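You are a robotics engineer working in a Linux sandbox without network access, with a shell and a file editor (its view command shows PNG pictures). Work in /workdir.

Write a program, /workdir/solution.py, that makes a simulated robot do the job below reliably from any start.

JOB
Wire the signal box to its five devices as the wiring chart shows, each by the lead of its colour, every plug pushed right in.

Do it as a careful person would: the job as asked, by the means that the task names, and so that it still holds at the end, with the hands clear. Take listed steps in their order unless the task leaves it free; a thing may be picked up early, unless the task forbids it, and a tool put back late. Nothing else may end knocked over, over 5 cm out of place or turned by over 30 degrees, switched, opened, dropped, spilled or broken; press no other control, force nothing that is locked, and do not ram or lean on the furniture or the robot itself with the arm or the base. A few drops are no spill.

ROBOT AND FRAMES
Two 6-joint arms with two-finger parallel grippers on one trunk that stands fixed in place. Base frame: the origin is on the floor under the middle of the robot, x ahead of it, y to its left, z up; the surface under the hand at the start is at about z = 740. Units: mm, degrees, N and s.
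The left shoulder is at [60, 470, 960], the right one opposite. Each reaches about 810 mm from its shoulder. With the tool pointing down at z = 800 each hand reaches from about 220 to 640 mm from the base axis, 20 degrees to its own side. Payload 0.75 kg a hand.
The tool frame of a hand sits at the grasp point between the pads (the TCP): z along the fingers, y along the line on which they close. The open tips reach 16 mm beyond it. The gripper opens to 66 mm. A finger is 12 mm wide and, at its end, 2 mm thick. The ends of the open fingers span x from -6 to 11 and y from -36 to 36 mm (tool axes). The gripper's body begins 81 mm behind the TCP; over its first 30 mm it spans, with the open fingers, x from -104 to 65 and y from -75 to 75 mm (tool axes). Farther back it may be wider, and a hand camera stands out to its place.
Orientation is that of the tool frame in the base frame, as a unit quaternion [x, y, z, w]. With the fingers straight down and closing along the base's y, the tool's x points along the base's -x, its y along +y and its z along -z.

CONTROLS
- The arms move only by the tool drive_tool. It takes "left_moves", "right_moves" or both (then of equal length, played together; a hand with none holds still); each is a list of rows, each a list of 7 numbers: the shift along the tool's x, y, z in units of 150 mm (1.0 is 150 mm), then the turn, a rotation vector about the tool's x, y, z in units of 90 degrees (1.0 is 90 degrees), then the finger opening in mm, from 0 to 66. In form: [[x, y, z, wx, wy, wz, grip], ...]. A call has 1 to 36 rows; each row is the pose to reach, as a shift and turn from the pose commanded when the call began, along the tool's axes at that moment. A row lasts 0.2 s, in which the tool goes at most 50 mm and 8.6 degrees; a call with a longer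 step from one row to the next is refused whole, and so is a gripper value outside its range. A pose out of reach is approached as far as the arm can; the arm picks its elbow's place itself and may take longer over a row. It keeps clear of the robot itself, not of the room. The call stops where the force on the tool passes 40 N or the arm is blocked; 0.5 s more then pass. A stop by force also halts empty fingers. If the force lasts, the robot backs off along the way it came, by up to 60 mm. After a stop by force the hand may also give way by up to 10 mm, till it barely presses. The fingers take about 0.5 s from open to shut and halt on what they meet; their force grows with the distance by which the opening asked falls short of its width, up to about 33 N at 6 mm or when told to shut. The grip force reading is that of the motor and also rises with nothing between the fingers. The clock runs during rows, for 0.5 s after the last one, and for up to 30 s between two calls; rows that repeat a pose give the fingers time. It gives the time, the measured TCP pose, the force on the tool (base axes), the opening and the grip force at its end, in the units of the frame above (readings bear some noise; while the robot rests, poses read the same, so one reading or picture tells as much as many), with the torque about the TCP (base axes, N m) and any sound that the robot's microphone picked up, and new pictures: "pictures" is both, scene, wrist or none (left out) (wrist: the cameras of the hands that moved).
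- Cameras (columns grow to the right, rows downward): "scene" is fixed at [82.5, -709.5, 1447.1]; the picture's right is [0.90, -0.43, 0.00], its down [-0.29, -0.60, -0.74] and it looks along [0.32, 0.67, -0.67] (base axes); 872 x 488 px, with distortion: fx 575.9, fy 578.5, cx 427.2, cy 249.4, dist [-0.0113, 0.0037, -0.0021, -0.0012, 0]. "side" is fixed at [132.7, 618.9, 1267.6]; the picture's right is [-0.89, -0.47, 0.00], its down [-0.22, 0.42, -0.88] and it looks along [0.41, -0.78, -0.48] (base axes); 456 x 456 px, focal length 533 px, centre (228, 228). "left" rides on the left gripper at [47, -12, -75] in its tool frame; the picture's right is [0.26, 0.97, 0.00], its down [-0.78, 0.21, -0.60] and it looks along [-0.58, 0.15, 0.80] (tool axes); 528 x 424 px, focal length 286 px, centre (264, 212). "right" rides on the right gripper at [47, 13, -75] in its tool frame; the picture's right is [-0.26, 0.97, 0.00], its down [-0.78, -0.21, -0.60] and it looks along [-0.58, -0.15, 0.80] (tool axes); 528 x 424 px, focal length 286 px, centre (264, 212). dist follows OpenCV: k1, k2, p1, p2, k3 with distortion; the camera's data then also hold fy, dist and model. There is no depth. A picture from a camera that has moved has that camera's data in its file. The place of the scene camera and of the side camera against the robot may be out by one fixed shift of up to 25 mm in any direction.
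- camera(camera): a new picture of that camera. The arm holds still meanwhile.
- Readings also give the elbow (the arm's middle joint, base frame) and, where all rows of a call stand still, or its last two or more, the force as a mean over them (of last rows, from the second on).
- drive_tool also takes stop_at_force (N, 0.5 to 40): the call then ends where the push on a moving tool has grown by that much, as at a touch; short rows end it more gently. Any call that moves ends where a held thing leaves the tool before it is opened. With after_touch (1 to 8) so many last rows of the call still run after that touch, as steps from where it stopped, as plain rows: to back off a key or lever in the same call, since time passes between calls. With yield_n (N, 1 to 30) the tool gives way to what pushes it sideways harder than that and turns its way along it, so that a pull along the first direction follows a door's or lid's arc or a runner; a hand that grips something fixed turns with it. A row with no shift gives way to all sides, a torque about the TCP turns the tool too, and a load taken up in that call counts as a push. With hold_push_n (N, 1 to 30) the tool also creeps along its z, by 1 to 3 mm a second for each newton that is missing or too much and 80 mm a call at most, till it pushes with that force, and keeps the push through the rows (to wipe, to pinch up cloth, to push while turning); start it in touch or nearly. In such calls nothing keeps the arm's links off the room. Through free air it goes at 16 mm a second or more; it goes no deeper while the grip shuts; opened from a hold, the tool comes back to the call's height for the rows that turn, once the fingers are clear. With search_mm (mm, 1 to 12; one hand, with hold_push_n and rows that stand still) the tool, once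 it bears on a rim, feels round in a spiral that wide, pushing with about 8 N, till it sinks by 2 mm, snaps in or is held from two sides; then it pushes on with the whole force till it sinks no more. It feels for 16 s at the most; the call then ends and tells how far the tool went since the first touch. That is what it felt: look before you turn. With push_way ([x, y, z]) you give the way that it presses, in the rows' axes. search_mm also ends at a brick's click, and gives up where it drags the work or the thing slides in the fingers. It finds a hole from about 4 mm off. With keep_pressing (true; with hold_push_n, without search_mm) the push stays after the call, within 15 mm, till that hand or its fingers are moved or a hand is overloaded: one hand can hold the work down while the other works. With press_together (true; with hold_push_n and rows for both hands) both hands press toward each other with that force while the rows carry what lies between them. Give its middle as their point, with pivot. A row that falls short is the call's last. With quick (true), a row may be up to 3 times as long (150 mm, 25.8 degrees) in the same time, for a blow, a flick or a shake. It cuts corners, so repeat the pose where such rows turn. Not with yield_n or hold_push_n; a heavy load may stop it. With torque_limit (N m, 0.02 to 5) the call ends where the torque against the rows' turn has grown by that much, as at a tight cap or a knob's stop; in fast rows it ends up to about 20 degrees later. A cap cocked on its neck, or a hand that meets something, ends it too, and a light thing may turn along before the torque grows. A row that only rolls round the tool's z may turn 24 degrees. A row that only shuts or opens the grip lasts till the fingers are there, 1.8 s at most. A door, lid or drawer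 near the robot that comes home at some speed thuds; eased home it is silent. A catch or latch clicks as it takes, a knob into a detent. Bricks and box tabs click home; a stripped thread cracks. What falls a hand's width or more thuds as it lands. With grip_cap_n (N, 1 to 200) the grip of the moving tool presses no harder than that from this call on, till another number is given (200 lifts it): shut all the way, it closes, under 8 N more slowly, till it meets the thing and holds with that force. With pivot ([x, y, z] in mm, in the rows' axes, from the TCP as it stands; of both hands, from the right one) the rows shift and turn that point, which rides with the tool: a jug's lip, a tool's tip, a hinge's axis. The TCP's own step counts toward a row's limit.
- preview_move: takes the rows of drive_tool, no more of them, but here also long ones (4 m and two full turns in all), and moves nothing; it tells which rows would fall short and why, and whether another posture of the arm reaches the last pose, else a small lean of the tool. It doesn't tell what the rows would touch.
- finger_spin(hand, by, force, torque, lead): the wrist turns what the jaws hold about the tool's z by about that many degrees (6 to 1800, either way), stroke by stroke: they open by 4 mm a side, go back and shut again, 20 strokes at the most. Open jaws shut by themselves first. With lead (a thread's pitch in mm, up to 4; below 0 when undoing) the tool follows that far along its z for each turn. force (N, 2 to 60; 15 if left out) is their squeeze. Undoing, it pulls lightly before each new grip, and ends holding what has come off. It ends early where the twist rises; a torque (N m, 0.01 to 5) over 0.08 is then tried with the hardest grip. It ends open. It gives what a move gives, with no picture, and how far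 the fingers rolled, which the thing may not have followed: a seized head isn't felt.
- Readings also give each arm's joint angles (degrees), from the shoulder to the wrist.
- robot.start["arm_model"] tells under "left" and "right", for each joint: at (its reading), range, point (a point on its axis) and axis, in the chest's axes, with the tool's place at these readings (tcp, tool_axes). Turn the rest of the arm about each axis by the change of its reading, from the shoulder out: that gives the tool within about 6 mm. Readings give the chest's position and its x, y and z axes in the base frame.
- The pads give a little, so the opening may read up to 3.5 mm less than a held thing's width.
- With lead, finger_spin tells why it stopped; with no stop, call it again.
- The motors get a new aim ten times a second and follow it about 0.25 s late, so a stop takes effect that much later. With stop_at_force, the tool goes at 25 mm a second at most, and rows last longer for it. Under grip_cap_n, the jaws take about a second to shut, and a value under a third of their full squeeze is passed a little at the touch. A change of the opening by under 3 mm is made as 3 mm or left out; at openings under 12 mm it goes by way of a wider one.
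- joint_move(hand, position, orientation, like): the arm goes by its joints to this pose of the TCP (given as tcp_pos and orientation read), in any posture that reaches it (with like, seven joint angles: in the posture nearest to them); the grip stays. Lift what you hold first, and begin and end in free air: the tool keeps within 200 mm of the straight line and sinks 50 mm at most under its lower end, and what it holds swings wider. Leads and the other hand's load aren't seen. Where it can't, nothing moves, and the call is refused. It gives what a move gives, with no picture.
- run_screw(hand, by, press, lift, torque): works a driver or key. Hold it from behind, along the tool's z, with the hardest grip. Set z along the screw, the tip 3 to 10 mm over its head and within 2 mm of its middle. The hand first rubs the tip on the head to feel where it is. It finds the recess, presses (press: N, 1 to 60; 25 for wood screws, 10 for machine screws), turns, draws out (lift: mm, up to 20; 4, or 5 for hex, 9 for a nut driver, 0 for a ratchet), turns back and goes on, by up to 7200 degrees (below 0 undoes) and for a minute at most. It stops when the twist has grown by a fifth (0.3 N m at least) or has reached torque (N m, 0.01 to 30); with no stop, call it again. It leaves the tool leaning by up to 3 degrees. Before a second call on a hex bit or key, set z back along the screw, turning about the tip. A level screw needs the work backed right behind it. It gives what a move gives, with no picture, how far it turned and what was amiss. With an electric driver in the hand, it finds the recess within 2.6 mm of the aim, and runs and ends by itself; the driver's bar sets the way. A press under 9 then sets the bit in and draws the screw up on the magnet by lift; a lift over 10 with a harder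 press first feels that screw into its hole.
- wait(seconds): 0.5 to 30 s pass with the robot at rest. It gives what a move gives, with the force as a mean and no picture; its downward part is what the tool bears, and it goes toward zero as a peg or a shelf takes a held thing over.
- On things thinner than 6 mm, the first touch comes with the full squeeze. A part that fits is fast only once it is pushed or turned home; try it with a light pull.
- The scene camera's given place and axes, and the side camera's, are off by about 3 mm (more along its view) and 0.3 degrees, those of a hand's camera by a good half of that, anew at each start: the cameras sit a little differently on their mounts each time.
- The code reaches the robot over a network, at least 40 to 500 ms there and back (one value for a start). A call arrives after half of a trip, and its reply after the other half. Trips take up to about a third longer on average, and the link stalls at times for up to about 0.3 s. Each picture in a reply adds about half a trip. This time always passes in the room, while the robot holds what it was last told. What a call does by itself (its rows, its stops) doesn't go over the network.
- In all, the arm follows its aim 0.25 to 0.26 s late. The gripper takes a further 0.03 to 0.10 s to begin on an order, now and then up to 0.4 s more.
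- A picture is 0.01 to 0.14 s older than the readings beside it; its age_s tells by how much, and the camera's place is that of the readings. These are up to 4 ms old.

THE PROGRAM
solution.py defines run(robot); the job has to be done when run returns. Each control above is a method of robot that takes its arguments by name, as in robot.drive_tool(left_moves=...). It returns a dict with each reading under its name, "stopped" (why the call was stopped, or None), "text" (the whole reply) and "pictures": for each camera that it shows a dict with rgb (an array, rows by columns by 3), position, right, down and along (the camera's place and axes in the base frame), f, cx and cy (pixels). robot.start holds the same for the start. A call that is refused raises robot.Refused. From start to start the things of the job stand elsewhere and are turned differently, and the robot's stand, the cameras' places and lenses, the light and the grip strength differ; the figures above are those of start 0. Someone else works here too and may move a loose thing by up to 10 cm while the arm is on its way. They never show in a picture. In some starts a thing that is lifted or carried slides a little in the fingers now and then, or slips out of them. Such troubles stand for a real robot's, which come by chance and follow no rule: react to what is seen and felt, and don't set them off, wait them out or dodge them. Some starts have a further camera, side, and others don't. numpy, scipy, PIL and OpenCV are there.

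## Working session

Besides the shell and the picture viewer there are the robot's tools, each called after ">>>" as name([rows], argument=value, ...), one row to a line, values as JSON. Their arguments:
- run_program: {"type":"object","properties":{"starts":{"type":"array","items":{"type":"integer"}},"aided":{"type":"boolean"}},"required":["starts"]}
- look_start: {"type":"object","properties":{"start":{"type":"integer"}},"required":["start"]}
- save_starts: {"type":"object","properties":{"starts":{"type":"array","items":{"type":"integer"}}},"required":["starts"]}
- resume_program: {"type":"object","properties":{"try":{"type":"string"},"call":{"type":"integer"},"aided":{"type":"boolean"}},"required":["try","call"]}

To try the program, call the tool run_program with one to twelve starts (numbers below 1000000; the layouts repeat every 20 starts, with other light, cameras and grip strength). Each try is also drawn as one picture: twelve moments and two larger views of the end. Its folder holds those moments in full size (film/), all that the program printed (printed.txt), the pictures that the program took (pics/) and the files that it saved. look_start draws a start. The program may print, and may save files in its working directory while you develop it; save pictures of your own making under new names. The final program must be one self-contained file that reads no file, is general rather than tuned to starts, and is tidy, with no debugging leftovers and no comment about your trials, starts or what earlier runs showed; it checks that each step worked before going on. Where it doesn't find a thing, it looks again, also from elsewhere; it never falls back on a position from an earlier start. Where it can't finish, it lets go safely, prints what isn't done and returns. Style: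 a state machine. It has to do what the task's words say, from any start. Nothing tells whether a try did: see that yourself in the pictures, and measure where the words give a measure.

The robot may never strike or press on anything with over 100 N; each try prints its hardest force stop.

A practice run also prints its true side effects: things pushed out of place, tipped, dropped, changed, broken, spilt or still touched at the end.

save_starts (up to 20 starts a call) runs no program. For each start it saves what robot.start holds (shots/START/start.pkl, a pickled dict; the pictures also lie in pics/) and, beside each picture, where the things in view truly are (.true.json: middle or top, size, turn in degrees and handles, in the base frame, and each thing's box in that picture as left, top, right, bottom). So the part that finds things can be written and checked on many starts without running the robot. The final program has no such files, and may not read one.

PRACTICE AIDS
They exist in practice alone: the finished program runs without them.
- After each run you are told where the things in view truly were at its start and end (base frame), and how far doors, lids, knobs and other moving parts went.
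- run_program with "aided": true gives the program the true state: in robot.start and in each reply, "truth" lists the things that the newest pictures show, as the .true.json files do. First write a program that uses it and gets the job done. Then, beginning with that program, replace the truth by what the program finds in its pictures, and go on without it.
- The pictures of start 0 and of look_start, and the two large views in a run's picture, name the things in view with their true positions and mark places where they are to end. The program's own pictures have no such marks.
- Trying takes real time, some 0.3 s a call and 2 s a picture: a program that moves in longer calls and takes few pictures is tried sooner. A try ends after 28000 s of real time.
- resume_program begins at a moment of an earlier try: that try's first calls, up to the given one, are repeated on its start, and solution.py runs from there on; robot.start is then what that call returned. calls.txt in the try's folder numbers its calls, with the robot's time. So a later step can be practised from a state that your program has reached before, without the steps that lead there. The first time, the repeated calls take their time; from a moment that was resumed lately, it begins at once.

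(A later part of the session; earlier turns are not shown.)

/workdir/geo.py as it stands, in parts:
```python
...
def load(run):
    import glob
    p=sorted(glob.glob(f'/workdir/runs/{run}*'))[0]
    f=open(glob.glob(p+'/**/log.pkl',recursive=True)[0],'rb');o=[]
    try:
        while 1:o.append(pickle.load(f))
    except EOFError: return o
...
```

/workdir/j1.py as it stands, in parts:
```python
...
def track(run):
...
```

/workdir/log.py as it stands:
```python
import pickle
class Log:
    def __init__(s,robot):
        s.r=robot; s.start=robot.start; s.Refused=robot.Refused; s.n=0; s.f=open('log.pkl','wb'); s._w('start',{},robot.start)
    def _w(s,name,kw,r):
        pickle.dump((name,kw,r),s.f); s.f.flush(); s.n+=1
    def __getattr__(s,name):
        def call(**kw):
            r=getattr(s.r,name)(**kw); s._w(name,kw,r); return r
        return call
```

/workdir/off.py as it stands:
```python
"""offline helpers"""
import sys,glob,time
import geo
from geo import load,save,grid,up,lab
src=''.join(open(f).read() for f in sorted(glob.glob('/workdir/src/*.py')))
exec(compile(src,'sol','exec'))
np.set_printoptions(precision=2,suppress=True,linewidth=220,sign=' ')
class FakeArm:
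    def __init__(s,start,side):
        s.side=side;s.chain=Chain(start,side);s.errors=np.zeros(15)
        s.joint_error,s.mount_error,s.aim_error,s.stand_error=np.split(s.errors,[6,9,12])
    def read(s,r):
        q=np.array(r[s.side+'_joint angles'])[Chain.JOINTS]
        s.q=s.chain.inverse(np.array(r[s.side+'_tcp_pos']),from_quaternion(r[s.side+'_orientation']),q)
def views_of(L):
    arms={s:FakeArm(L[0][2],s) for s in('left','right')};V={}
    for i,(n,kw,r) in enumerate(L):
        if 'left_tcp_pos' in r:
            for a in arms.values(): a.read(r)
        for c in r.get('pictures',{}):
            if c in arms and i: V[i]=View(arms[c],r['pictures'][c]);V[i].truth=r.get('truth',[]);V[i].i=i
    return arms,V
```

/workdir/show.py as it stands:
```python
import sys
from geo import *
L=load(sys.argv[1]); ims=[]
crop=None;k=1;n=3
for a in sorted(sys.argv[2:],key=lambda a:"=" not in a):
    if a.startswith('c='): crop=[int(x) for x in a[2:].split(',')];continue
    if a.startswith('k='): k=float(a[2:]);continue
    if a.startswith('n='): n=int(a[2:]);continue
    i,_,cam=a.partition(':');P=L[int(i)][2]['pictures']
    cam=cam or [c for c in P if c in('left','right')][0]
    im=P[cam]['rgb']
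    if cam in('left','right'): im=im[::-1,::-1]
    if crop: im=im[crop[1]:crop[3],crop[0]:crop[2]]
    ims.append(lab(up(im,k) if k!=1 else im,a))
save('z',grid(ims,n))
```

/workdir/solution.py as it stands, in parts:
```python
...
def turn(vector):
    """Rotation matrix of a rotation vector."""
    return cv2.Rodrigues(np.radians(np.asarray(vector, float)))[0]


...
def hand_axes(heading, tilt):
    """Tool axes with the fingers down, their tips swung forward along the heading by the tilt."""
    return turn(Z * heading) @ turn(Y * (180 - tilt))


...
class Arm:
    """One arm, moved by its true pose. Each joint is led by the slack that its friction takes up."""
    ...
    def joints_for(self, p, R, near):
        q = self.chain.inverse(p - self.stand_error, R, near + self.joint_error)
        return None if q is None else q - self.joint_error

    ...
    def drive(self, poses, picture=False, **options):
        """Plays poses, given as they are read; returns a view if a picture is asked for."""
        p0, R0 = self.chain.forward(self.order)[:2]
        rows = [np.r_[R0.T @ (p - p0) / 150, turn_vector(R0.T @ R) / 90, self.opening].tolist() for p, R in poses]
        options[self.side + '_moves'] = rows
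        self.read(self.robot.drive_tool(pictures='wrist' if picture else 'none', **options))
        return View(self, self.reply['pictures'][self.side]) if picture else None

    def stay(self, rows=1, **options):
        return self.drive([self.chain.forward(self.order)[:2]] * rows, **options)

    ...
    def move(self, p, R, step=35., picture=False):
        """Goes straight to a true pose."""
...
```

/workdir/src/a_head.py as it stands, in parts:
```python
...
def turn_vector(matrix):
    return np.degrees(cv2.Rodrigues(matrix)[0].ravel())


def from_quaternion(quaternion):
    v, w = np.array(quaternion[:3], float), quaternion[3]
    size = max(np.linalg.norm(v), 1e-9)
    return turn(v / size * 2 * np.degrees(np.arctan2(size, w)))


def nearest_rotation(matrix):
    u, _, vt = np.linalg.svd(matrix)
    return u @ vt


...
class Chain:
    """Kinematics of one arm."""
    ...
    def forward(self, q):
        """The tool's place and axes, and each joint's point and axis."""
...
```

```bash
cd /workdir; cat > j2.py <<'E'
from off import *
L=load('009_start0');s='left';a=FakeArm(L[0][2],s)
for i in list(range(52,71)):
    r=L[i][2];a.read(r);q=np.array(r[s+'_joint angles'])[Chain.JOINTS];p,R=a.chain.forward(q)[:2]
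    print(i,q,'ref-raw',a.q-q,'pos',np.array(r[s+'_tcp_pos'])-p,'rot',turn_vector(from_quaternion(r[s+'_orientation'])@R.T),r['chest position'],r['chest axes'][0])
for run in('009_start0','009_start14','005_start9'):
  L=load(run);arms,V=views_of(L)
  for s in arms:
    A=[];B=[];C=[]
    for i,v in V.items():
        if v.arm.side!=s: continue
        r=L[i][2];q=np.array(r[s+'_joint angles'])[Chain.JOINTS];p,R=v.arm.chain.forward(q)[:2];c=r['pictures'][s];Rc=nearest_rotation(np.array([c[k] for k in('right','down','along')]).T)
        A.append(np.r_[v.mount,turn_vector(v.mount_axes)]);B.append(np.r_[R.T@(c['position']-p),turn_vector(R.T@Rc)])
    print(run,s,np.mean(A,0),'sd refined',np.std(A,0),'sd raw',np.std(B,0))
E
python3 j2.py
```

```text
52 [ 42.2  31.3  93.1 -20.8  42.2  44.8] ref-raw [ 0.05 -0.02  0.02 -0.14 -0.01  0.04] pos [-0.07 -0.18  0.18] rot [ 0.06 -0.08 -0.1 ] [-0.0, -0.1, 960.0] [1.0, 0.0, 0.0]
53 [ 40.8  38.4  90.9 -23.2  36.1  46.8] ref-raw [-0.01  0.05 -0.11  0.12  0.16 -0.17] pos [ 0.02  0.04 -0.08] rot [ 0.08  0.1  -0.02] [-0.0, -0.1, 960.0] [1.0, 0.0, 0.0]
54 [ 40.8  38.8  90.4 -23.1  36.7  46.8] ref-raw [ 0.   -0.01  0.01 -0.04  0.02 -0.07] pos [-0.02  0.11  0.03] rot [ 0.07 -0.01 -0.09] [-0.0, -0.1, 960.0] [1.0, 0.0, 0.0]
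55 [ 40.6  38.9  90.2 -22.4  36.1  46.4] ref-raw [-0.08 -0.06  0.07  0.15 -0.1  -0.16] pos [ 0.14  0.32  0.15] rot [-0.1   0.03 -0.  ] [-0.0, -0.1, 960.0] [1.0, 0.0, 0.0]
56 [ 41.   38.8  90.8 -23.1  36.7  46.8] ref-raw [-0.06  0.06 -0.   -0.05  0.03  0.02] pos [ 0.23  0.67 -0.47] rot [ 0.08  0.03  0.06] [-0.0, -0.1, 960.0] [1.0, 0.0, 0.0]
57 [ 40.3  42.1  87.8 -23.8  35.   47.1] ref-raw [-0.02  0.01 -0.05 -0.06  0.03  0.1 ] pos [ 0.34  0.11  0.14] rot [-0.   -0.04  0.08] [-0.0, -0.1, 960.0] [1.0, 0.0, 0.0]
58 [ 40.2  42.4  88.4 -23.2  34.6  46.9] ref-raw [-0.04  0.02 -0.1   0.15  0.04 -0.14] pos [ 0.39 -0.08  0.19] rot [-0.05  0.03  0.02] [-0.0, -0.1, 960.0] [1.0, 0.0, 0.0]
59 [ 40.2  42.4  88.4 -23.2  34.6  46.9] ref-raw [-0.04  0.02 -0.1   0.15  0.04 -0.14] pos [ 0.39 -0.08  0.19] rot [-0.05  0.03  0.02] [-0.1, -0.2, 960.0] [1.0, 0.0, 0.0001]
60 [ 40.2  42.5  88.3 -23.3  34.5  47.1] ref-raw [-0.01  0.   -0.11  0.07  0.12 -0.06] pos [ 0.32 -0.08  0.39] rot [ 0.01  0.02  0.04] [-0.3, -0.1, 960.0] [1.0, 0.0, 0.0003]
61 [ 39.9  42.5  88.3 -23.7  34.3  46.9] ref-raw [ 0.02  0.04 -0.04 -0.07 -0.02  0.11] pos [ 0.14 -0.2  -0.09] rot [-0.02 -0.04  0.03] [-0.2, -0.1, 960.0] [1.0, 0.0, 0.0002]
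62 [ 42.   31.6  94.2 -22.6  40.5  46.5] ref-raw [ 0.05  0.05 -0.1   0.06  0.16 -0.02] pos [-0.26 -0.3  -0.05] rot [ 0.06  0.08  0.02] [-0.0, -0.1, 960.0] [1.0, 0.0, 0.0]
63 [ 50.7  46.8  63.6 -21.6  57.4  53.7] ref-raw [ 0.05 -0.08  0.17 -0.01 -0.1   0.04] pos [-0.59 -0.07 -0.15] rot [-0.01  0.   -0.04] [-0.0, -0.1, 960.0] [1.0, 0.0, 0.0]
64 [ 49.3  52.2  60.4 -21.3  55.1  53.9] ref-raw [ 0.02 -0.02  0.01 -0.01 -0.01 -0.06] pos [-0.13 -0.19  0.17] rot [ 0.01 -0.02 -0.09] [-0.0, -0.1, 960.0] [1.0, 0.0, 0.0]
65 [ 49.3  52.2  60.4 -21.3  55.1  53.9] ref-raw [ 0.04 -0.02  0.04 -0.13 -0.09  0.03] pos [ 0.07 -0.29  0.17] rot [ 0.01 -0.13 -0.09] [-0.0, -0.1, 960.0] [1.0, 0.0, 0.0]
66 [ 48.   55.3  54.5 -18.9  58.8  50.5] ref-raw [ 0.03  0.08 -0.07 -0.07  0.01 -0.07] pos [ 0.   -0.19 -0.4 ] rot [ 0.09 -0.03 -0.12] [-0.0, -0.1, 960.0] [1.0, 0.0, 0.0]
67 [ 48.   55.3  54.7 -19.   58.1  50.4] ref-raw [ 0.05  0.07 -0.06  0.    0.09  0.06] pos [-0.43 -0.16 -0.48] rot [ 0.06  0.06  0.04] [-0.0, -0.1, 960.0] [1.0, 0.0, 0.0]
68 [ 48.   55.   55.5 -19.   57.6  50.4] ref-raw [-0.02  0.04 -0.02  0.05  0.13 -0.11] pos [-0.21  0.43 -0.42] rot [ 0.12  0.12 -0.03] [-0.0, -0.1, 960.0] [1.0, 0.0, 0.0]
69 [ 48.1  55.   54.9 -19.1  58.2  50.2] ref-raw [ 0.02  0.   -0.    0.04  0.   -0.  ] pos [-0.27 -0.24 -0.05] rot [-0.02  0.03 -0.01] [-0.0, -0.1, 960.0] [1.0, 0.0, 0.0]
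70 [ 47.9  55.1  54.  -18.9  58.1  49.7] ref-raw [ 0.01  0.05 -0.07  0.02  0.06 -0.03] pos [-0.06 -0.05 -0.23] rot [ 0.03  0.04 -0.01] [-0.0, -0.1, 960.0] [1.0, 0.0, 0.0]
009_start0 left [ 46.65 -12.11 -75.56 -31.03 -23.93  72.41] sd refined [ 0.12  0.12  0.14  0.04  0.03  0.06] sd raw [ 0.28  0.11  0.16  0.02  0.03  0.05]
009_start0 right [ 46.94  12.71 -75.71 -25.55 -33.36 100.76] sd refined [ 0.15  0.17  0.16  0.04  0.04  0.05] sd raw [ 0.22  0.28  0.2   0.05  0.04  0.05]
009_start14 left [ 46.35 -12.75 -75.48 -31.12 -24.02  72.39] sd refined [ 0.2   0.19  0.08  0.03  0.03  0.04] sd raw [ 0.4   0.32  0.22  0.03  0.06  0.05]
009_start14 right [ 46.75  12.64 -75.73 -25.7  -33.41 100.76] sd refined [ 0.16  0.12  0.18  0.05  0.05  0.06] sd raw [ 0.26  0.2   0.27  0.06  0.02  0.06]
005_start9 left [ 46.55 -12.72 -75.37 -31.22 -23.88  72.42] sd refined [ 0.16  0.16  0.19  0.06  0.05  0.03] sd raw [ 0.3   0.25  0.29  0.02  0.03  0.05]
005_start9 right [ 46.92  12.55 -75.63 -25.78 -33.28 100.78] sd refined [ 0.15  0.16  0.15  0.06  0.05  0.04] sd raw [ 0.27  0.23  0.26  0.04  0.04  0.04]
```

```bash
cd /workdir; for s in 1 14; do sed "s/\['stops so far[^]]*\]//; s/, 'stops so far[^']*'//; s/(the readings are from after the stop)//" runs/009_start$s/printed.txt | grep -v "down\|close\|marks" | cut -c1-230 | awk '/== red 4/{exit} 1' | awk '/lean/{n++; if(n%3)next} 1'; done; python3 show.py 009_start0 2 3 4 5 7 8 n=3
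```

```text
2 4 ['LAMP', 'STOP']
3 2 ['AIR']
4 13 ['BOX', 'LAMP']
5 15 ['AIR', 'BOX', 'CHUCK']
7 2 ['DOOR']
8 2 ['CHUCK']
9 2 ['DOOR']
539.2863945250878 {'LAMP': np.float64(-364.0983123096282), 'STOP': np.float64(-439.0765478551507), 'AIR': np.float64(-289.1047688554674), 'BOX': np.float64(-118.85252549826517), 'CHUCK': np.float64(61.09078864864407), 'DOOR': np.f
None
== red STOP [ 445.4 -436.5  748. ] -4 13 True
   settle 14 [-21.5  -0.2  52.9] [ 9.7  1.3  6.1] [-1.3 -1.8 -0.9] [ 0.8 -0.5  0.1] F [-6.1 -1.2  2.2]
   width 14.9 25.8 [ 1.4  3.5 -0.1]
   held 23 [ 499.3 -437.8  782. ] [ 502.4 -435.7  783.5] [ 0.2 -3.4 -0.3] [ 94.5   2.2   5.9] (array([ 501.4, -436. ,  783. ]), 0.0, 89)
   settle 28 [-11.    3.5   0.6] [-2.4  0.3 -0.2] [ 0.8 -0.1 -0.1] [ 0.7 -0.6 -1.1] [-1.1  1.6  0.2] [ 3.4 -1.   2. ] F [-5.4  0.   2.4]
    push 29 t 68.8 [14.6 -0.6 -8.3] [-35.7  -0.4   9.6] None True []
    relax 30 t 69.8 [14.8 -0.6 -8.5] [-36.2  -0.4  10.6] None False []
   end 33 (array([ 527.1, -440. ,  781. ]), 0.0, 94) [ 539.4 -439.2  782. ]
== blue AIR [ 473.3 -328.1  748. ] -8 20 True
   settle 36 [-19.2   1.7  57.6] [ 0.1 -1.2 -2.7] [-0.2 -0.3 -0.2] F [ 5.5  3.8 -4.2]
   width 15.0 25.9 [ 2.   3.1  0.8]
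   held 45 [ 499.8 -289.7  781.9] [ 498.5 -288.2  784. ] [ 0.3 -3.   0.1] [ 97.5   1.9   6.8] (array([ 498.7, -288. ,  783. ]), 0.0, 92)
   settle 50 [-14.1   1.2   1.5] [-0.5 -0.4  0.1] [ 0.7 -1.  -0.1] [-0.3  0.3 -0.7] [-0.9  0.4  0.8] [ 2.3  1.4  3. ] F [-6.9 -2.1  0.5]
    push 51 t 106.1 [13.2  0.2 -2. ] [-3.6 -1.1  4.6] stopped in row 10 (right hand): it sank and bears again, or is held from two sides; the commanded pose is now the measured one True ['the right tool went since the first touch:
    relax 52 t 107.1 [13.1  0.2 -2. ] [-0.3  0.7  2.9] None False []
   end 55 (array([ 527.1, -290. ,  782. ]), 0.0, 90) [ 538.7 -289.5  782. ]
== green CHUCK [ 407.1  103.6  748. ] -10 20 True
   settle 60 [-20.7   4.3  51.4] [-0.8 -1.  -0.9] [ 0.2  1.4 -0.8] [-0.1  0.   0.4] F [-3.9  6.1  2.7]
   width 15.0 25.8 [ 2.1 -5.4  5.9]
   held 69 [ 501.8   57.4  782.3] [ 501.4   59.4  784. ] [-0.4 -1.5 -0.5] [ 92.3   3.9   4.7] (array([ 502.2,   59. ,  782. ]), 0.0, 90)
   settle 74 [-12.7  -1.    1.8] [ 0.4  1.8 -0.6] [-0.4 -1.7  0.4] [-1.6  0.7 -5.4] [ 1.   0.5  0.6] [ 0.5  0.5  0.1] F [ 7.8 -7.5 -2.3]
    push 75 t 141.7 [ -0.3 -18.3  10. ] [ 3.  -4.2 -0.5] stopped in row 7 (left hand): the force on the tool passed its limit at 40 N ; the commanded pose is now the measured one False 
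    lean 78 t 144.7 [ -0.1 -20.   13.2] [-17.8  13.9   2. ] None False 
    lean 81 t 147.6 [  0.3 -24.7  11.5] [-25.3  15.9   3.9] None False 
    lean 84 t 150.5 [  0.6 -29.7   9.3] [-27.5  14.9   3.5] None False 
    relax 86 t 152.5 [ 10.  -33.3  14.7] [ 6.2 -7.9 -0.1] None False 
   end 89 (array([ 523.3,   27. ,  750. ]), 1.0, 80) [ 540.2   60.6  782. ]
== orange 5 [ 459.3 -121.1  748. ] 29 24 True
   settle 92 [-24.  -14.2  45.2] [ 0.6  0.2  0.4] F [-5.1 -5.2  2.8]
   width 15.2 26.1 [-0.5  4.2  1.5]
   held 101 [ 501.1 -199.5  782.1] [ 500.7 -199.4  785.1] [ 0.2 -2.7  0.6] [ 96.8   2.8   7.1] (array([ 502.6, -199. ,  784. ]), 2.0, 93)
   settle 102 [-13.7   0.5   2.6] [-0.4 -0.1 -0.4] F [-7.  -4.8  0.9]
    push 103 t 196.4 [ 7.2  0.5 -6.9] [-3.  -0.9  3.4] stopped in row 10 (right hand): the force on the tool passed its limit at 40 N ; the commanded pose is now the measured one False ['the right tool went since the first touch: 
    lean 105 t 198.3 [ 6.9  0.4 -6.8] [-12.9  -6.1   0.3] None False 
    lean 108 t 201.3 [ 7.6  0.4 -7.6] [-27.9 -13.1   8.9] None False 
    relax 110 t 203.2 [ 8.2  0.7 -8.4] [-3.5 -0.9  9.8] None False 
   end 113 (array([ 522.7, -199. ,  779. ]), -3.0, 98) [ 540.6 -200.   782. ]
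2 4 ['LAMP', 'STOP']
3 2 ['AIR']
4 10 ['BOX']
5 15 ['AIR', 'BOX', 'CHUCK']
7 2 ['DOOR']
8 2 ['CHUCK']
9 2 ['DOOR']
539.5811264590315 {'LAMP': np.float64(-364.5361442899306), 'STOP': np.float64(-439.3582608686467), 'AIR': np.float64(-289.7450142229289), 'BOX': np.float64(-119.8144927921478), 'CHUCK': np.float64(60.16376981946909), 'DOOR': np.fl
None
== red STOP [ 456.3 -415.7  748. ] -8 20 True
   settle 14 [-25.8  -0.1  47.8] [ 6.4  1.6  4.4] [-0.9 -1.2 -0.2] [ 0.4 -0.3  0.5] F [-4.6 -1.6  1.5]
   width 14.8 29.3 [ 2.3 -1.1  0. ]
   held 23 [ 501.4 -439.3  781.9] [ 500.6 -437.9  781.6] [ 0.2 -3.  -0.3] [ 96.4   1.8   4.8] (array([ 499.9, -438. ,  782. ]), -1.0, 90)
   settle 27 [-13.2   1.7  -0.9] [-1.   0.9  0.8] [-0.2 -0.3 -0.8] [ 0.4  0.3  0.4] [ 0.4  0.2  0. ] F [ 6.3  0.  -3.4]
    push 28 t 73.4 [ 7.  -0.3 -7.7] [-30.6  -2.4  -1.8] None False []
    relax 29 t 74.5 [ 7.3 -0.2 -8.1] [-31.2  -2.   -3.1] None False []
   end 32 (array([ 500.7, -428. ,  748. ]), 10.0, 90) [ 539.9 -439.6  782. ]
== blue AIR [ 413.7 -298.3  748. ] -7 20 True
   settle 36 [-18.7   0.6  59.2] [ 1.  -2.2 -0.6] [-1.   0.5 -0.2] [ 0.7 -0.2 -0.5] F [-4.5 -3.3  2.3]
   width 16.4 5.1 [ 2.2 -1.2  1.5]
   held 45 [ 500.7 -288.5  782.6] [ 501.  -287.9  783.9] [ 0.1 -1.8  0.4] [ 96.4   2.    5.1] (array([ 500.1, -288. ,  783. ]), 0.0, 90)
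   settle 50 [-12.9   2.3   1.5] [-2.3 -0.7 -0.8] [ 0.9 -0.3  0.8] [-0.5 -0.6 -1.6] [ 0.2  0.3  0.8] [ 0.2  1.   0.3] F [ 6.6  3.1 -2.8]
    push 51 t 124.3 [ 4.1  2.3  2.3] [-17.6   3.9   3.8] None False ['the right tool went since the first touch: [3.3, -1.2, -3.1]']
    lean 54 t 127.7 [ 6.2  2.5 -2. ] [-25.6  -0.4   2.9] None False 
    lean 57 t 131.0 [ 9.8  2.8 -7.1] [-28.5  -0.2  -0.5] None False 
    lean 60 t 134.3 [24.8 -3.5 -3.2] [-20.9  -2.3  -0.6] None False 
    relax 62 t 136.5 [25.6 -3.6 -3.8] [-21.5   2.7  14.5] None False 
   end 65 (array([ 511.7, -277. ,  752. ]), 24.0, 102) [ 540.1 -290.3  782. ]
== green CHUCK [ 476.3  123.6  748. ] 12 20 True
   settle 71 [-21.1  -5.4  49.7] [ 0.5  2.5 -0.7] [-2.7  0.7 -0.5] [ 1.6 -0.9  0.3] [-0.7  0.8  0.5] F [-4.9  7.1  1.4]
   width 14.8 28.9 [ 1.4 -0.2  0.7]
   held 80 [ 502.6   57.5  782.7] [ 503.    56.8  783.7] [-0.6 -2.5 -0.4] [ 93.6   2.5   4.9] (array([ 503.3,   56. ,  783. ]), -2.0, 90)
   settle 85 [-11.2  -3.    1.2] [-0.5 -0.3 -0.7] [-1.1  0.  -4.2] [ 0.2  0.9  0.7] [-0.2 -0.1  1.3] [ 0.3 -0.9  2.2] F [-7.2 10.   0.7]
    push 86 t 176.5 [  2.7 -20.1 -14.5] [ 6.1 -6.8 -0.4] stopped in row 10 (left hand): the force on the tool passed its limit at 40 N ; the commanded pose is now the measured one False 
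    lean 88 t 178.7 [  2.9 -21.6 -10.2] [-15.1  12.5   1.1] None False 
    lean 91 t 182.0 [  3.3 -26.6 -11.9] [-21.5  14.4   3.2] None False 
    lean 94 t 185.3 [  3.9 -31.  -14.8] [-26.2  15.7   3. ] None False 
    relax 97 t 188.4 [ 21.4 -37.9  25.4] [ 1.8 -5.3  4. ] None False 
   end 100 (array([ 532.9,   21. ,  748. ]), 0.0, 90) [ 540.3   59.9  782. ]
== orange 5 [ 440.1 -157.9  748. ] 5 24 True
   settle 103 [-24.4  -2.4  46.4] [ 0.6 -0.1  0.2] F [-4.8 -4.5  3.3]
   width 15.0 29.1 [ 2.6 -3.   1. ]
   held 112 [ 500.2 -199.1  782.1] [ 500.  -197.8  783.5] [ 0.6 -3.8 -0.5] [ 97.6   2.3   5.9] (array([ 499.9, -198. ,  783. ]), -2.0, 91)
   settle 117 [-14.    2.7   0.9] [ 0.4 -1.9  0.2] [ 0.6  2.5  0.2] [-0.3 -1.2 -1.1] [-0.7  0.6 -1.3] [-2.3 -3.1 -2.1] F [ 3.9  4.4 -5. ]
    push 118 t 241.6 [ 3.5 -2.1  7.3] [-22.4  -0.5  -2.5] None False ['the right tool went since the first touch: [3.1, 0.1, 2.8]']
    lean 119 t 242.7 [ 3.8 -2.3  8.1] [-28.8  -5.8  -2.6] None False 
    relax 121 t 244.9 [ 4.1 -2.3  8.5] [-22.6   1.8   1.1] None False 
   end 124 (array([ 509.9, -198. ,  750. ]), 12.0, 80) [ 539.9 -200.5  782. ]
```

View /workdir/v/z.png

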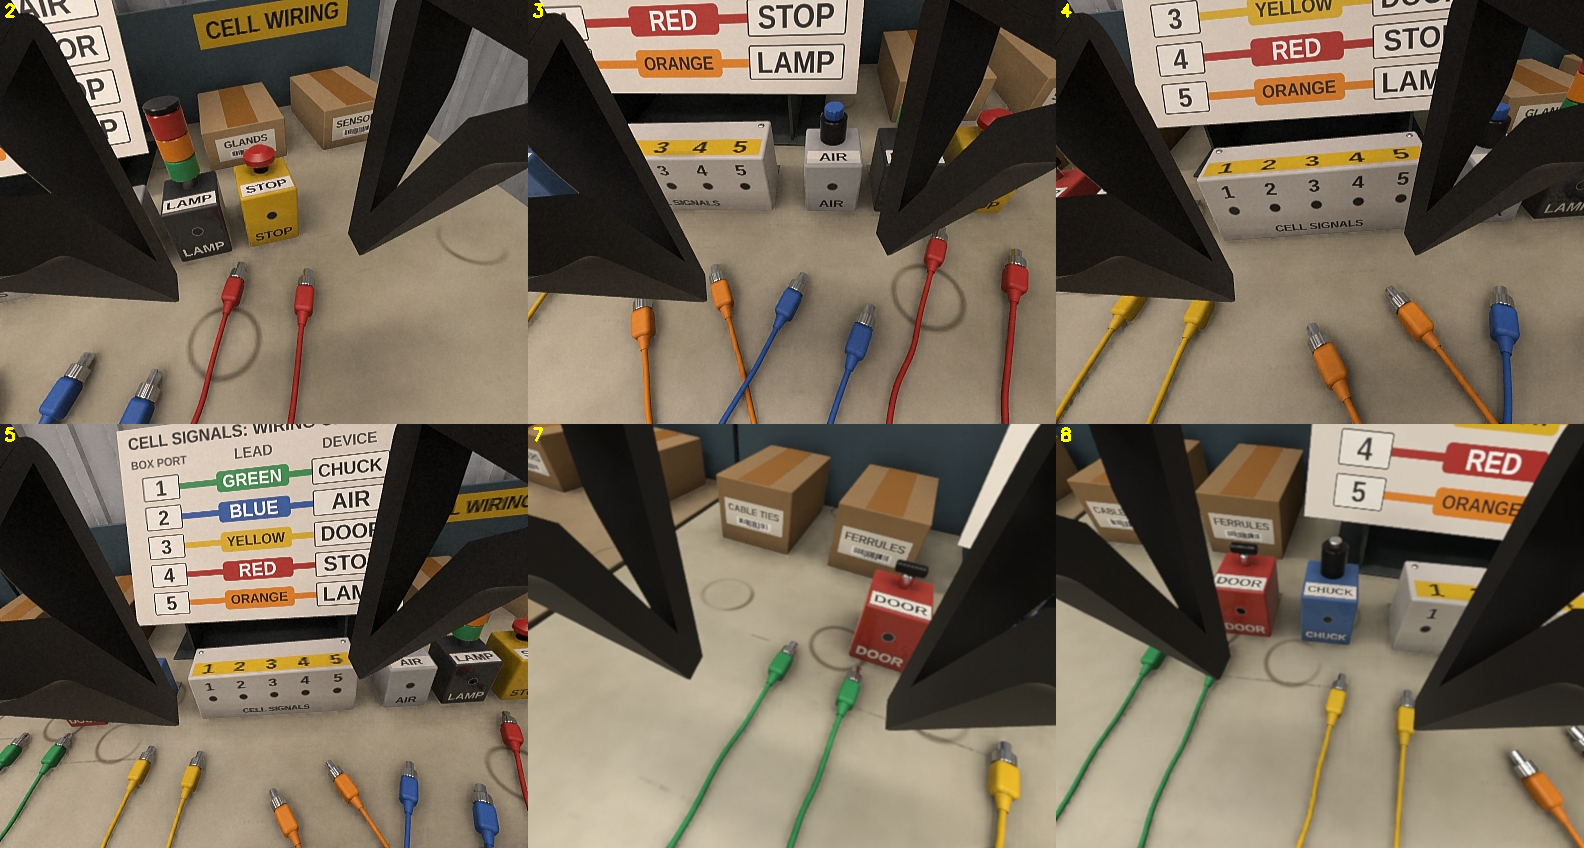

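```bash
cd /workdir; cat > x2.py <<'E'
def run(robot):
    robot=Log(robot); np.set_printoptions(precision=2,suppress=True,linewidth=200,sign=' ')
    Lf,a=Arm(robot,'left'),Arm(robot,'right')
    Lf.move(np.array([330,330,1000.]),hand_axes(0,10))
    def go(q,n=1,rest=1):
        (p0,R0),(p,R)=a.chain.forward(a.order)[:2],a.chain.forward(q)[:2];sp=turn_vector(R@R0.T)
        a.drive([(p0+s*(p-p0),turn(s*sp)@R0) for s in list(np.linspace(0,1,n+1)[1:])+[1]*rest]);a.order=q.copy()
    q0=a.joints_for(np.array([480,-200,830.]),hand_axes(0,20),a.q);go(q0,14)
    for j in range(6):
        st=[.15,.4,.25,.3,.25,.3][j]
        for k in list(range(1,6))+list(range(4,-6,-1))+list(range(-4,1)):
            q=q0.copy();q[j]+=st*k;go(q,1,2)
    rng=np.random.default_rng(0)
    for k in range(40):
        go(q0+rng.uniform(-1,1,6)*[.6,1.8,1.,.5,.8,.5],1,2)
    for k in range(6): a.stay(5)
E
cat src/*.py log.py x2.py > solution.py
```

```text
(no output)
```

>>> run_program(starts=[14,1], aided=true)

```text
start 14: the program ran to its end; ended at 226 s after 168 calls; force stops 0; side effects: none; picture: runs/010_start14/film.png
truly, at the start (base frame, mm): green lead middle [347.0, 127.0, 743.0]; green plug middle [466.0, 189.0, 748.0], turned -77.0 degrees; green plug middle [481.0, 124.0, 748.0], turned -77.0 degrees; yellow lead middle [306.0, 26.0, 743.0]; yellow plug middle [432.0, 75.0, 748.0], turned -83.0 degrees; yellow plug middle [440.0, 9.0, 748.0], turned -83.0 degrees; blue lead middle [293.0, -250.0, 743.0]; blue plug middle [426.0, -232.0, 748.0], turned -97.0 degrees; blue plug middle [418.0, -298.0, 748.0], turned -97.0 degrees; orange lead middle [312.0, -136.0, 743.0]; orange plug middle [439.0, -91.0, 748.0], turned -85.0 degrees; orange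 plug middle [445.0, -157.0, 748.0], turned -85.0 degrees; red lead middle [336.0, -365.0, 743.0]; red plug middle [470.0, -350.0, 748.0], turned -98.0 degrees; red plug middle [461.0, -416.0, 748.0], turned -98.0 degrees; wiring chart middle [764.0, -123.0, 908.0], turned -96.0 degrees
truly, at the end (base frame, mm): green lead middle [347.0, 127.0, 743.0]; green plug middle [466.0, 189.0, 748.0], turned -77.0 degrees; green plug middle [481.0, 124.0, 748.0], turned -77.0 degrees; yellow lead middle [306.0, 26.0, 743.0]; yellow plug middle [432.0, 75.0, 748.0], turned -83.0 degrees; yellow plug middle [440.0, 9.0, 748.0], turned -83.0 degrees; blue lead middle [293.0, -250.0, 743.0]; blue plug middle [426.0, -232.0, 748.0], turned -97.0 degrees; blue plug middle [418.0, -298.0, 748.0], turned -97.0 degrees; orange lead middle [312.0, -136.0, 743.0]; orange plug middle [439.0, -91.0, 748.0], turned -85.0 degrees; orange plug middle [445.0, -157.0, 748.0], turned -85.0 degrees; red lead middle [336.0, -365.0, 743.0]; red plug middle [470.0, -350.0, 748.0], turned -98.0 degrees; red plug middle [461.0, -416.0, 748.0], turned -98.0 degrees; wiring chart middle [764.0, -123.0, 908.0], turned -96.0 degrees

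start 1: the program ran to its end; ended at 204 s after 168 calls; force stops 0; side effects: none; picture: runs/010_start1/film.png
truly, at the start (base frame, mm): green lead middle [291.0, 161.0, 743.0]; green plug middle [425.0, 168.0, 748.0], turned -101.0 degrees; green plug middle [412.0, 103.0, 748.0], turned -101.0 degrees; yellow lead middle [343.0, 80.0, 743.0]; yellow plug middle [481.0, 72.0, 748.0], turned -115.0 degrees; yellow plug middle [453.0, 13.0, 748.0], turned -115.0 degrees; blue lead middle [354.0, -278.0, 743.0]; blue plug middle [487.0, -263.0, 748.0], turned -97.0 degrees; blue plug middle [479.0, -328.0, 748.0], turned -97.0 degrees; orange lead middle [335.0, -155.0, 743.0]; orange plug middle [433.0, -63.0, 748.0], turned -61.0 degrees; orange plug middle [465.0, -121.0, 748.0], turned -61.0 degrees; red lead middle [322.0, -398.0, 743.0]; red plug middle [454.0, -371.0, 748.0], turned -93.0 degrees; red plug middle [451.0, -437.0, 748.0], turned -93.0 degrees
truly, at the end (base frame, mm): green lead middle [291.0, 161.0, 743.0]; green plug middle [425.0, 168.0, 748.0], turned -101.0 degrees; green plug middle [412.0, 103.0, 748.0], turned -101.0 degrees; yellow lead middle [343.0, 80.0, 743.0]; yellow plug middle [481.0, 72.0, 748.0], turned -115.0 degrees; yellow plug middle [453.0, 13.0, 748.0], turned -115.0 degrees; blue lead middle [354.0, -278.0, 743.0]; blue plug middle [487.0, -263.0, 748.0], turned -97.0 degrees; blue plug middle [479.0, -328.0, 748.0], turned -97.0 degrees; orange lead middle [335.0, -155.0, 743.0]; orange plug middle [433.0, -63.0, 748.0], turned -61.0 degrees; orange plug middle [465.0, -121.0, 748.0], turned -61.0 degrees; red lead middle [322.0, -398.0, 743.0]; red plug middle [454.0, -371.0,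 748.0], turned -93.0 degrees; red plug middle [451.0, -437.0, 748.0], turned -93.0 degrees; wiring chart middle [747.0, -142.0, 908.0], turned -93.0 degrees
```

```bash
cd /workdir; cat > j3.py <<'E'
from j1 import *
o=track(sys.argv[1])['right'];c0=o[0]['q']+o[0]['lead']
for k,d in enumerate(o):
    if int(sys.argv[2])<=k<int(sys.argv[3]):print('%3d'%k,'cmd',*['%5.2f'%x for x in d['q']+d['lead']-c0],' q',*['%5.2f'%x for x in d['q']-c0],' lead',*['%5.2f'%x for x in d['lead']],' F',*['%5.1f'%x for x in d['F']])
E
python3 j3.py 010_start14 0 122 | cut -c1-150 | awk 'NR%2==1 || (NR>20 && NR<62)'
```

```text
  0 cmd  0.00  0.00  0.00  0.00  0.00  0.00  q -0.03 -0.46  0.49 -0.26  0.29  0.23  lead  0.03  0.46 -0.49  0.26 -0.29 -0.23  F  -5.5  -5.1   3.3
  2 cmd  0.30 -0.00  0.00 -0.00  0.00  0.00  q  0.17 -0.40  0.33 -0.29  0.26  0.33  lead  0.13  0.39 -0.33  0.29 -0.26 -0.33  F  -4.2  -3.8   1.4
  4 cmd  0.60 -0.00  0.00 -0.00 -0.00  0.00  q  0.44 -0.37  0.20 -0.35  0.23  0.40  lead  0.16  0.37 -0.20  0.35 -0.23 -0.40  F  -5.3  -4.7   1.2
  6 cmd  0.60 -0.00  0.00 -0.00  0.00  0.00  q  0.56 -0.27 -0.07 -0.45  0.33  0.44  lead  0.04  0.27  0.07  0.45 -0.33 -0.44  F  -4.0  -3.2   1.2
  8 cmd  0.30 -0.00 -0.00 -0.00  0.00  0.00  q  0.49 -0.21 -0.12 -0.42  0.31  0.36  lead -0.19  0.21  0.12  0.42 -0.31 -0.35  F  -2.5  -1.8   1.6
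 10 cmd -0.00 -0.00 -0.00  0.00  0.00 -0.00  q  0.14 -0.18 -0.11 -0.36  0.21  0.21  lead -0.14  0.18  0.11  0.36 -0.20 -0.21  F  -1.3  -0.4   1.4
 12 cmd -0.30 -0.00 -0.00  0.00  0.00 -0.00  q -0.21 -0.15 -0.07 -0.36 -0.07  0.26  lead -0.09  0.15  0.06  0.36  0.07 -0.26  F   0.8   1.4   1.6
 14 cmd -0.60  0.00 -0.00  0.00  0.00 -0.00  q -0.40 -0.10 -0.26 -0.39  0.69  0.09  lead -0.20  0.10  0.26  0.39 -0.69 -0.09  F  -5.6  -4.3   0.8
 16 cmd -0.60 -0.00 -0.00  0.00  0.00 -0.00  q -0.67 -0.13 -0.24 -0.22  0.58 -0.06  lead  0.07  0.13  0.24  0.22 -0.57  0.06  F  -3.7  -3.0   0.4
 18 cmd -0.30  0.00 -0.00  0.00  0.00 -0.00  q -0.58 -0.02 -0.47  0.19  0.75 -0.40  lead  0.28  0.02  0.47 -0.19 -0.75  0.40  F  -1.5  -1.1   1.3
 20 cmd -0.00  0.00 -0.00  0.00  0.00 -0.00  q -0.18 -0.01 -0.42  0.06  0.61 -0.12  lead  0.18  0.01  0.42 -0.06 -0.61  0.12  F  -0.0  -0.6   1.4
 21 cmd -0.00  0.40 -0.00  0.00  0.00 -0.00  q -0.13 -0.03 -0.12 -0.25 -0.06  0.15  lead  0.13  0.43  0.12  0.25  0.06 -0.15  F   0.9   0.2   1.9
 22 cmd -0.00  0.80 -0.00  0.00  0.00 -0.00  q -0.10  0.21 -0.09 -0.29  0.03  0.22  lead  0.10  0.59  0.09  0.30 -0.03 -0.23  F  -1.0  -1.0   1.9
 23 cmd -0.00  1.20 -0.00  0.00  0.00 -0.00  q -0.11  0.69 -0.22 -0.11  0.16  0.11  lead  0.11  0.51  0.22  0.11 -0.15 -0.12  F  -1.6  -1.3   1.4
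 24 cmd -0.00  1.60 -0.00  0.00  0.00 -0.00  q -0.13  1.08 -0.18 -0.06  0.14  0.10  lead  0.13  0.52  0.17  0.06 -0.14 -0.11  F  -2.1  -1.3   2.1
 25 cmd -0.00  2.00 -0.00  0.00  0.00 -0.00  q -0.13  1.54 -0.14 -0.07  0.07  0.18  lead  0.13  0.46  0.14  0.07 -0.06 -0.18  F  -1.9  -1.0   1.5
 26 cmd -0.00  1.60 -0.00 -0.00  0.00  0.00  q -0.09  1.60 -0.27 -0.25  0.50  0.40  lead  0.09 -0.00  0.27  0.25 -0.49 -0.40  F  -2.2  -1.4   1.1
 27 cmd -0.00  1.20 -0.00  0.00  0.00 -0.00  q -0.07  1.55 -0.18 -0.27  0.25  0.12  lead  0.07 -0.35  0.18  0.27 -0.25 -0.12  F  -1.5  -1.3   0.2
 28 cmd -0.00  0.80 -0.00  0.00  0.00 -0.00  q -0.09  1.51 -0.04  0.03  0.11 -0.43  lead  0.08 -0.70  0.04 -0.02 -0.11  0.42  F  -1.8  -1.1  -0.8
 29 cmd -0.00  0.40 -0.00  0.00  0.00 -0.00  q -0.10  1.51 -0.25 -0.20  0.33 -0.10  lead  0.10 -1.11  0.25  0.20 -0.33  0.10  F  -0.3  -0.5  -1.3
 30 cmd -0.00  0.00 -0.00  0.00  0.00 -0.00  q -0.07  1.48 -0.25 -0.46  0.39  0.22  lead  0.07 -1.48  0.24  0.46 -0.39 -0.22  F   3.6   2.1  -2.1
 31 cmd -0.00 -0.40 -0.00  0.00  0.00 -0.00  q -0.09  1.47 -0.27 -0.41  0.58  0.13  lead  0.09 -1.87  0.27  0.42 -0.58 -0.13  F   0.3  -0.1  -3.7
 32 cmd -0.00 -0.80 -0.00  0.00  0.00 -0.00  q -0.09  1.21 -0.20 -0.18  0.45  0.20  lead  0.09 -2.01  0.20  0.18 -0.45 -0.20  F   2.9   2.1  -3.9
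 33 cmd -0.00 -1.20 -0.00  0.00  0.00 -0.00  q -0.11  0.81 -0.40  0.03  0.33 -0.48  lead  0.11 -2.01  0.40 -0.03 -0.33  0.48  F   4.3   3.9  -3.4
 34 cmd -0.00 -1.60 -0.00  0.00  0.00 -0.00  q -0.12  0.47 -0.26 -0.41  0.19  0.28  lead  0.12 -2.07  0.26  0.41 -0.19 -0.28  F   3.2   2.3  -4.0
 35 cmd -0.00 -2.00 -0.00  0.00  0.00 -0.00  q -0.08  0.21 -0.26 -0.21  0.36  0.13  lead  0.08 -2.21  0.26  0.22 -0.35 -0.14  F   2.0   2.3  -4.0
 36 cmd -0.00 -1.60 -0.00  0.00  0.00 -0.00  q -0.10  0.11 -0.25 -0.26  0.12  0.29  lead  0.10 -1.71  0.25  0.27 -0.12 -0.29  F   4.9   3.5  -2.7
 37 cmd -0.00 -1.20 -0.00  0.00  0.00 -0.00  q -0.09  0.07 -0.17 -0.44  0.02  0.55  lead  0.09 -1.27  0.17  0.44 -0.02 -0.55  F   4.0   2.8  -1.8
 38 cmd -0.00 -0.80 -0.00  0.00  0.00 -0.00  q -0.10  0.12 -0.21 -0.06  0.11 -0.20  lead  0.10 -0.92  0.21  0.07 -0.10  0.20  F   3.5   2.9  -0.7
 39 cmd -0.00 -0.40 -0.00  0.00  0.00 -0.00  q -0.12  0.10 -0.10 -0.50 -0.05  0.12  lead  0.12 -0.50  0.10  0.50  0.05 -0.12  F   3.5   2.3  -0.3
 40 cmd -0.00  0.00 -0.00  0.00  0.00 -0.00  q -0.06  0.08 -0.01 -0.56 -0.08  0.35  lead  0.06 -0.08  0.01  0.57  0.08 -0.35  F   0.6   0.5   0.2
 41 cmd -0.00 -0.00  0.25  0.00  0.00 -0.00  q -0.09  0.08 -0.04 -0.47  0.27  0.20  lead  0.09 -0.08  0.29  0.47 -0.26 -0.20  F  -0.8  -0.6   0.3
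 42 cmd -0.00 -0.00  0.50  0.00  0.00 -0.00  q -0.13  0.14  0.11 -0.37  0.27  0.00  lead  0.13 -0.14  0.39  0.37 -0.26 -0.00  F   2.8   2.2   1.0
 43 cmd -0.00  0.00  0.75  0.00  0.00 -0.00  q -0.06  0.12  0.50 -0.61  0.36  0.38  lead  0.06 -0.12  0.25  0.61 -0.36 -0.38  F   0.3   0.4   0.8
 44 cmd -0.00  0.00  1.00  0.00  0.00 -0.00  q -0.10  0.12  0.79 -0.53  0.14  0.24  lead  0.10 -0.12  0.20  0.54 -0.14 -0.24  F   2.5   1.7   0.6
 45 cmd -0.00  0.00  1.25  0.00  0.00 -0.00  q -0.09  0.12  1.25 -0.56 -0.06  0.34  lead  0.09 -0.12  0.00  0.56  0.06 -0.34  F   3.2   2.6   1.1
 46 cmd  0.00 -0.00  1.00  0.00  0.00 -0.00  q -0.14  0.12  1.24 -0.17  0.01  0.12  lead  0.14 -0.12 -0.25  0.17 -0.01 -0.13  F  -2.7  -2.1  -0.3
 47 cmd -0.00  0.00  0.75  0.00  0.00 -0.00  q -0.18  0.14  0.89  0.12  0.37 -0.32  lead  0.18 -0.13 -0.15 -0.12 -0.37  0.32  F  -4.7  -3.6  -0.3
 48 cmd -0.00  0.00  0.50  0.00  0.00 -0.00  q -0.17  0.13  0.78  0.27  0.40 -0.43  lead  0.17 -0.13 -0.28 -0.27 -0.39  0.42  F  -4.4  -3.1  -0.2
 49 cmd -0.00  0.00  0.25  0.00  0.00 -0.00  q -0.10  0.17  0.67 -0.51  0.40  0.41  lead  0.10 -0.17 -0.42  0.52 -0.40 -0.41  F  -3.8  -3.4  -0.5
 50 cmd -0.00  0.00 -0.00  0.00  0.00 -0.00  q -0.10  0.15  0.17 -0.48  0.63  0.18  lead  0.10 -0.15 -0.18  0.48 -0.62 -0.19  F  -4.6  -3.9  -0.6
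 51 cmd -0.00  0.00 -0.25  0.00  0.00 -0.00  q -0.09  0.12  0.07 -0.39  0.20  0.17  lead  0.09 -0.12 -0.32  0.40 -0.19 -0.18  F  -2.5  -1.7   0.5
 52 cmd -0.00  0.00 -0.50  0.00  0.00 -0.00  q -0.06  0.15 -0.12 -0.50  0.30  0.36  lead  0.06 -0.15 -0.38  0.50 -0.30 -0.36  F  -4.3  -3.3  -0.6
 53 cmd -0.00  0.00 -0.75  0.00  0.00 -0.00  q -0.10  0.17 -0.28 -0.52  0.11  0.47  lead  0.10 -0.17 -0.47  0.52 -0.10 -0.47  F  -1.2  -1.1   0.3
 54 cmd -0.00  0.00 -1.00  0.00  0.00 -0.00  q -0.08  0.14 -0.56 -0.48  0.10  0.54  lead  0.08 -0.14 -0.44  0.48 -0.10 -0.54  F  -4.3  -3.6  -0.2
 55 cmd -0.00  0.00 -1.25  0.00  0.00 -0.00  q -0.10  0.16 -0.89 -0.14  0.39 -0.25  lead  0.10 -0.16 -0.36  0.14 -0.39  0.25  F  -4.0  -3.0  -0.5
 56 cmd -0.00 -0.00 -1.00  0.00  0.00 -0.00  q -0.09  0.15 -0.89 -0.18  0.09 -0.18  lead  0.09 -0.15 -0.11  0.18 -0.09  0.17  F  -1.1  -0.1   0.5
 57 cmd -0.00  0.00 -0.75  0.00  0.00 -0.00  q -0.11  0.17 -0.93 -0.28  0.19 -0.14  lead  0.11 -0.17  0.18  0.28 -0.19  0.14  F   0.0  -0.4   0.3
 58 cmd -0.00  0.00 -0.50  0.00  0.00 -0.00  q -0.07  0.16 -0.80 -0.45  0.17  0.03  lead  0.07 -0.16  0.30  0.45 -0.17 -0.03  F   2.8   2.2   1.1
 59 cmd -0.00 -0.00 -0.25  0.00  0.00 -0.00  q -0.12  0.16 -0.68 -0.32  0.28 -0.10  lead  0.12 -0.16  0.43  0.32 -0.27  0.10  F   0.9   0.1   0.2
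 60 cmd -0.00 -0.00 -0.00  0.00  0.00  0.00  q -0.07  0.18 -0.40 -0.42  0.34  0.15  lead  0.07 -0.18  0.40  0.42 -0.34 -0.15  F   2.9   2.0   0.9
 62 cmd -0.00  0.00 -0.00  0.60  0.00 -0.00  q -0.07  0.16 -0.15  0.21  0.13 -0.00  lead  0.07 -0.16  0.15  0.39 -0.13  0.00  F   1.9   1.2   0.4
 64 cmd -0.00  0.00 -0.00  1.20  0.00 -0.00  q -0.06  0.23 -0.19  0.77  0.21  0.08  lead  0.06 -0.22  0.18  0.43 -0.21 -0.08  F   1.0   1.1   0.5
 66 cmd -0.00  0.00 -0.00  1.20  0.00 -0.00  q -0.10  0.16 -0.03  1.07  0.05  0.10  lead  0.10 -0.16  0.03  0.13 -0.04 -0.10  F   0.9   0.7   0.4
 68 cmd -0.00  0.00 -0.00  0.60  0.00 -0.00  q -0.09  0.21 -0.12  0.53  0.13 -0.00  lead  0.09 -0.21  0.11  0.07 -0.13 -0.00  F  -1.6  -1.4   0.4
 70 cmd -0.00  0.00 -0.00  0.00  0.00 -0.00  q -0.10  0.18 -0.05 -0.53  0.02  0.28  lead  0.10 -0.18  0.04  0.53 -0.02 -0.28  F   0.3  -0.6   0.5
 72 cmd -0.00  0.00 -0.00 -0.60  0.00 -0.00  q -0.08  0.22 -0.12 -0.58  0.09 -0.03  lead  0.08 -0.22  0.11 -0.02 -0.09  0.03  F  -1.0  -1.0   0.2
 74 cmd -0.00  0.00 -0.00 -1.20  0.00 -0.00  q -0.07  0.24 -0.09 -1.62  0.11  0.13  lead  0.07 -0.24  0.09  0.43 -0.11 -0.13  F   0.2  -0.5   0.9
 76 cmd -0.00  0.00 -0.00 -1.20  0.00 -0.00  q -0.07  0.24 -0.07 -1.64  0.09  0.15  lead  0.06 -0.24  0.07  0.44 -0.09 -0.15  F   0.1  -0.1   0.0
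 78 cmd -0.00  0.00 -0.00 -0.60  0.00 -0.00  q -0.08  0.25 -0.13 -1.17  0.15  0.14  lead  0.08 -0.25  0.13  0.58 -0.15 -0.15  F   0.1  -0.2  -0.3
 80 cmd -0.00 -0.00 -0.00  0.00  0.00 -0.01  q -0.07  0.29 -0.16 -0.19  0.28 -0.31  lead  0.06 -0.29  0.16  0.19 -0.28  0.30  F   1.1   1.5   0.2
 82 cmd -0.00  0.00 -0.00  0.00  0.50 -0.00  q -0.15  0.24 -0.11 -0.35  0.41  0.17  lead  0.15 -0.24  0.11  0.35  0.09 -0.17  F   1.4   0.9   0.5
 84 cmd -0.00 -0.00 -0.00  0.00  1.00 -0.00  q -0.10  0.30 -0.04 -0.42  1.05  0.31  lead  0.10 -0.30  0.04  0.42 -0.05 -0.31  F   0.5   0.1  -0.2
 86 cmd -0.00 -0.00 -0.00  0.00  1.00 -0.00  q -0.14  0.27  0.04 -0.26  1.04 -0.07  lead  0.14 -0.27 -0.04  0.26 -0.04  0.06  F  -1.0  -0.4  -0.6
 88 cmd -0.00  0.00 -0.00  0.00  0.50 -0.00  q -0.12  0.29  0.01 -0.30  0.91  0.11  lead  0.12 -0.29 -0.01  0.30 -0.41 -0.11  F  -1.5  -0.7   0.0
 90 cmd -0.00 -0.00 -0.00  0.00  0.00 -0.00  q -0.14  0.24  0.07 -0.31 -0.01  0.12  lead  0.14 -0.24 -0.07  0.32  0.01 -0.12  F   2.4   1.2   0.5
 92 cmd -0.00  0.00 -0.00  0.00 -0.50 -0.00  q -0.13  0.25  0.02 -0.30  0.02  0.10  lead  0.13 -0.25 -0.03  0.30 -0.52 -0.11  F  -2.1  -1.7   0.4
 94 cmd -0.00 -0.00 -0.00  0.00 -1.00 -0.00  q -0.13  0.27 -0.03 -0.30 -0.69  0.20  lead  0.13 -0.27  0.03  0.30 -0.31 -0.20  F   0.5   0.4   0.2
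 96 cmd -0.00 -0.00 -0.00  0.00 -1.00 -0.00  q -0.15  0.29 -0.11 -0.16 -0.72  0.07  lead  0.15 -0.29  0.11  0.16 -0.28 -0.07  F  -0.5   0.2   0.5
 98 cmd -0.00 -0.00 -0.00  0.00 -0.50 -0.00  q -0.11  0.30 -0.13 -0.34 -0.38  0.08  lead  0.11 -0.30  0.13  0.35 -0.12 -0.08  F  -0.6  -0.7   0.6
100 cmd -0.00  0.00 -0.00  0.00  0.00 -0.00  q -0.12  0.30 -0.14 -0.41 -0.12  0.08  lead  0.12 -0.30  0.14  0.41  0.13 -0.09  F  -0.1  -0.3  -0.4
102 cmd -0.00  0.00 -0.00  0.01  0.00  0.59  q -0.14  0.28 -0.15 -0.15  0.08  0.08  lead  0.14 -0.28  0.15  0.15 -0.08  0.52  F  -0.8  -0.5  -0.2
104 cmd -0.00 -0.00 -0.00  0.01  0.00  1.19  q -0.14  0.30 -0.21  0.06  0.32  0.37  lead  0.14 -0.30  0.21 -0.05 -0.32  0.82  F  -0.3  -0.3  -0.1
106 cmd -0.00 -0.00 -0.00  0.00  0.00  1.20  q -0.16  0.28  0.01 -0.02 -0.04  1.05  lead  0.16 -0.28 -0.01  0.02  0.04  0.14  F   3.5   2.7   0.3
108 cmd  0.00 -0.00  0.00  0.00  0.00  0.60  q -0.16  0.35 -0.05 -0.32  0.18  1.00  lead  0.16 -0.35  0.05  0.32 -0.18 -0.40  F   2.4   1.9   0.4
110 cmd -0.00  0.00 -0.00  0.00  0.00 -0.00  q -0.16  0.32 -0.03 -0.12  0.39 -0.10  lead  0.16 -0.32  0.03  0.12 -0.39  0.10  F  -3.6  -3.5  -0.6
112 cmd -0.00  0.00 -0.00  0.00  0.00 -0.60  q -0.14  0.32 -0.05 -0.46  0.32 -0.07  lead  0.14 -0.32  0.05  0.46 -0.32 -0.54  F   0.1   0.3   0.1
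114 cmd  0.00 -0.00  0.00  0.00 -0.00 -1.20  q -0.13  0.28  0.02 -0.63  0.06 -0.60  lead  0.13 -0.28 -0.02  0.63 -0.06 -0.60  F   1.0   1.3   0.6
116 cmd -0.00 -0.00 -0.00  0.01  0.00 -1.21  q -0.16  0.32 -0.08  0.01  0.16 -1.67  lead  0.16 -0.32  0.08 -0.01 -0.16  0.47  F  -0.9   0.0  -0.0
118 cmd -0.00 -0.00 -0.00  0.01  0.00 -0.61  q -0.15  0.28  0.00 -0.12  0.04 -0.97  lead  0.15 -0.28 -0.00  0.13 -0.04  0.37  F  -0.4  -0.3  -0.3
120 cmd -0.00 -0.00 -0.00  0.01  0.00 -0.01  q -0.16  0.28 -0.02 -0.08  0.03 -0.55  lead  0.16 -0.28  0.02  0.08 -0.03  0.55  F  -0.3  -0.3  -0.5
```

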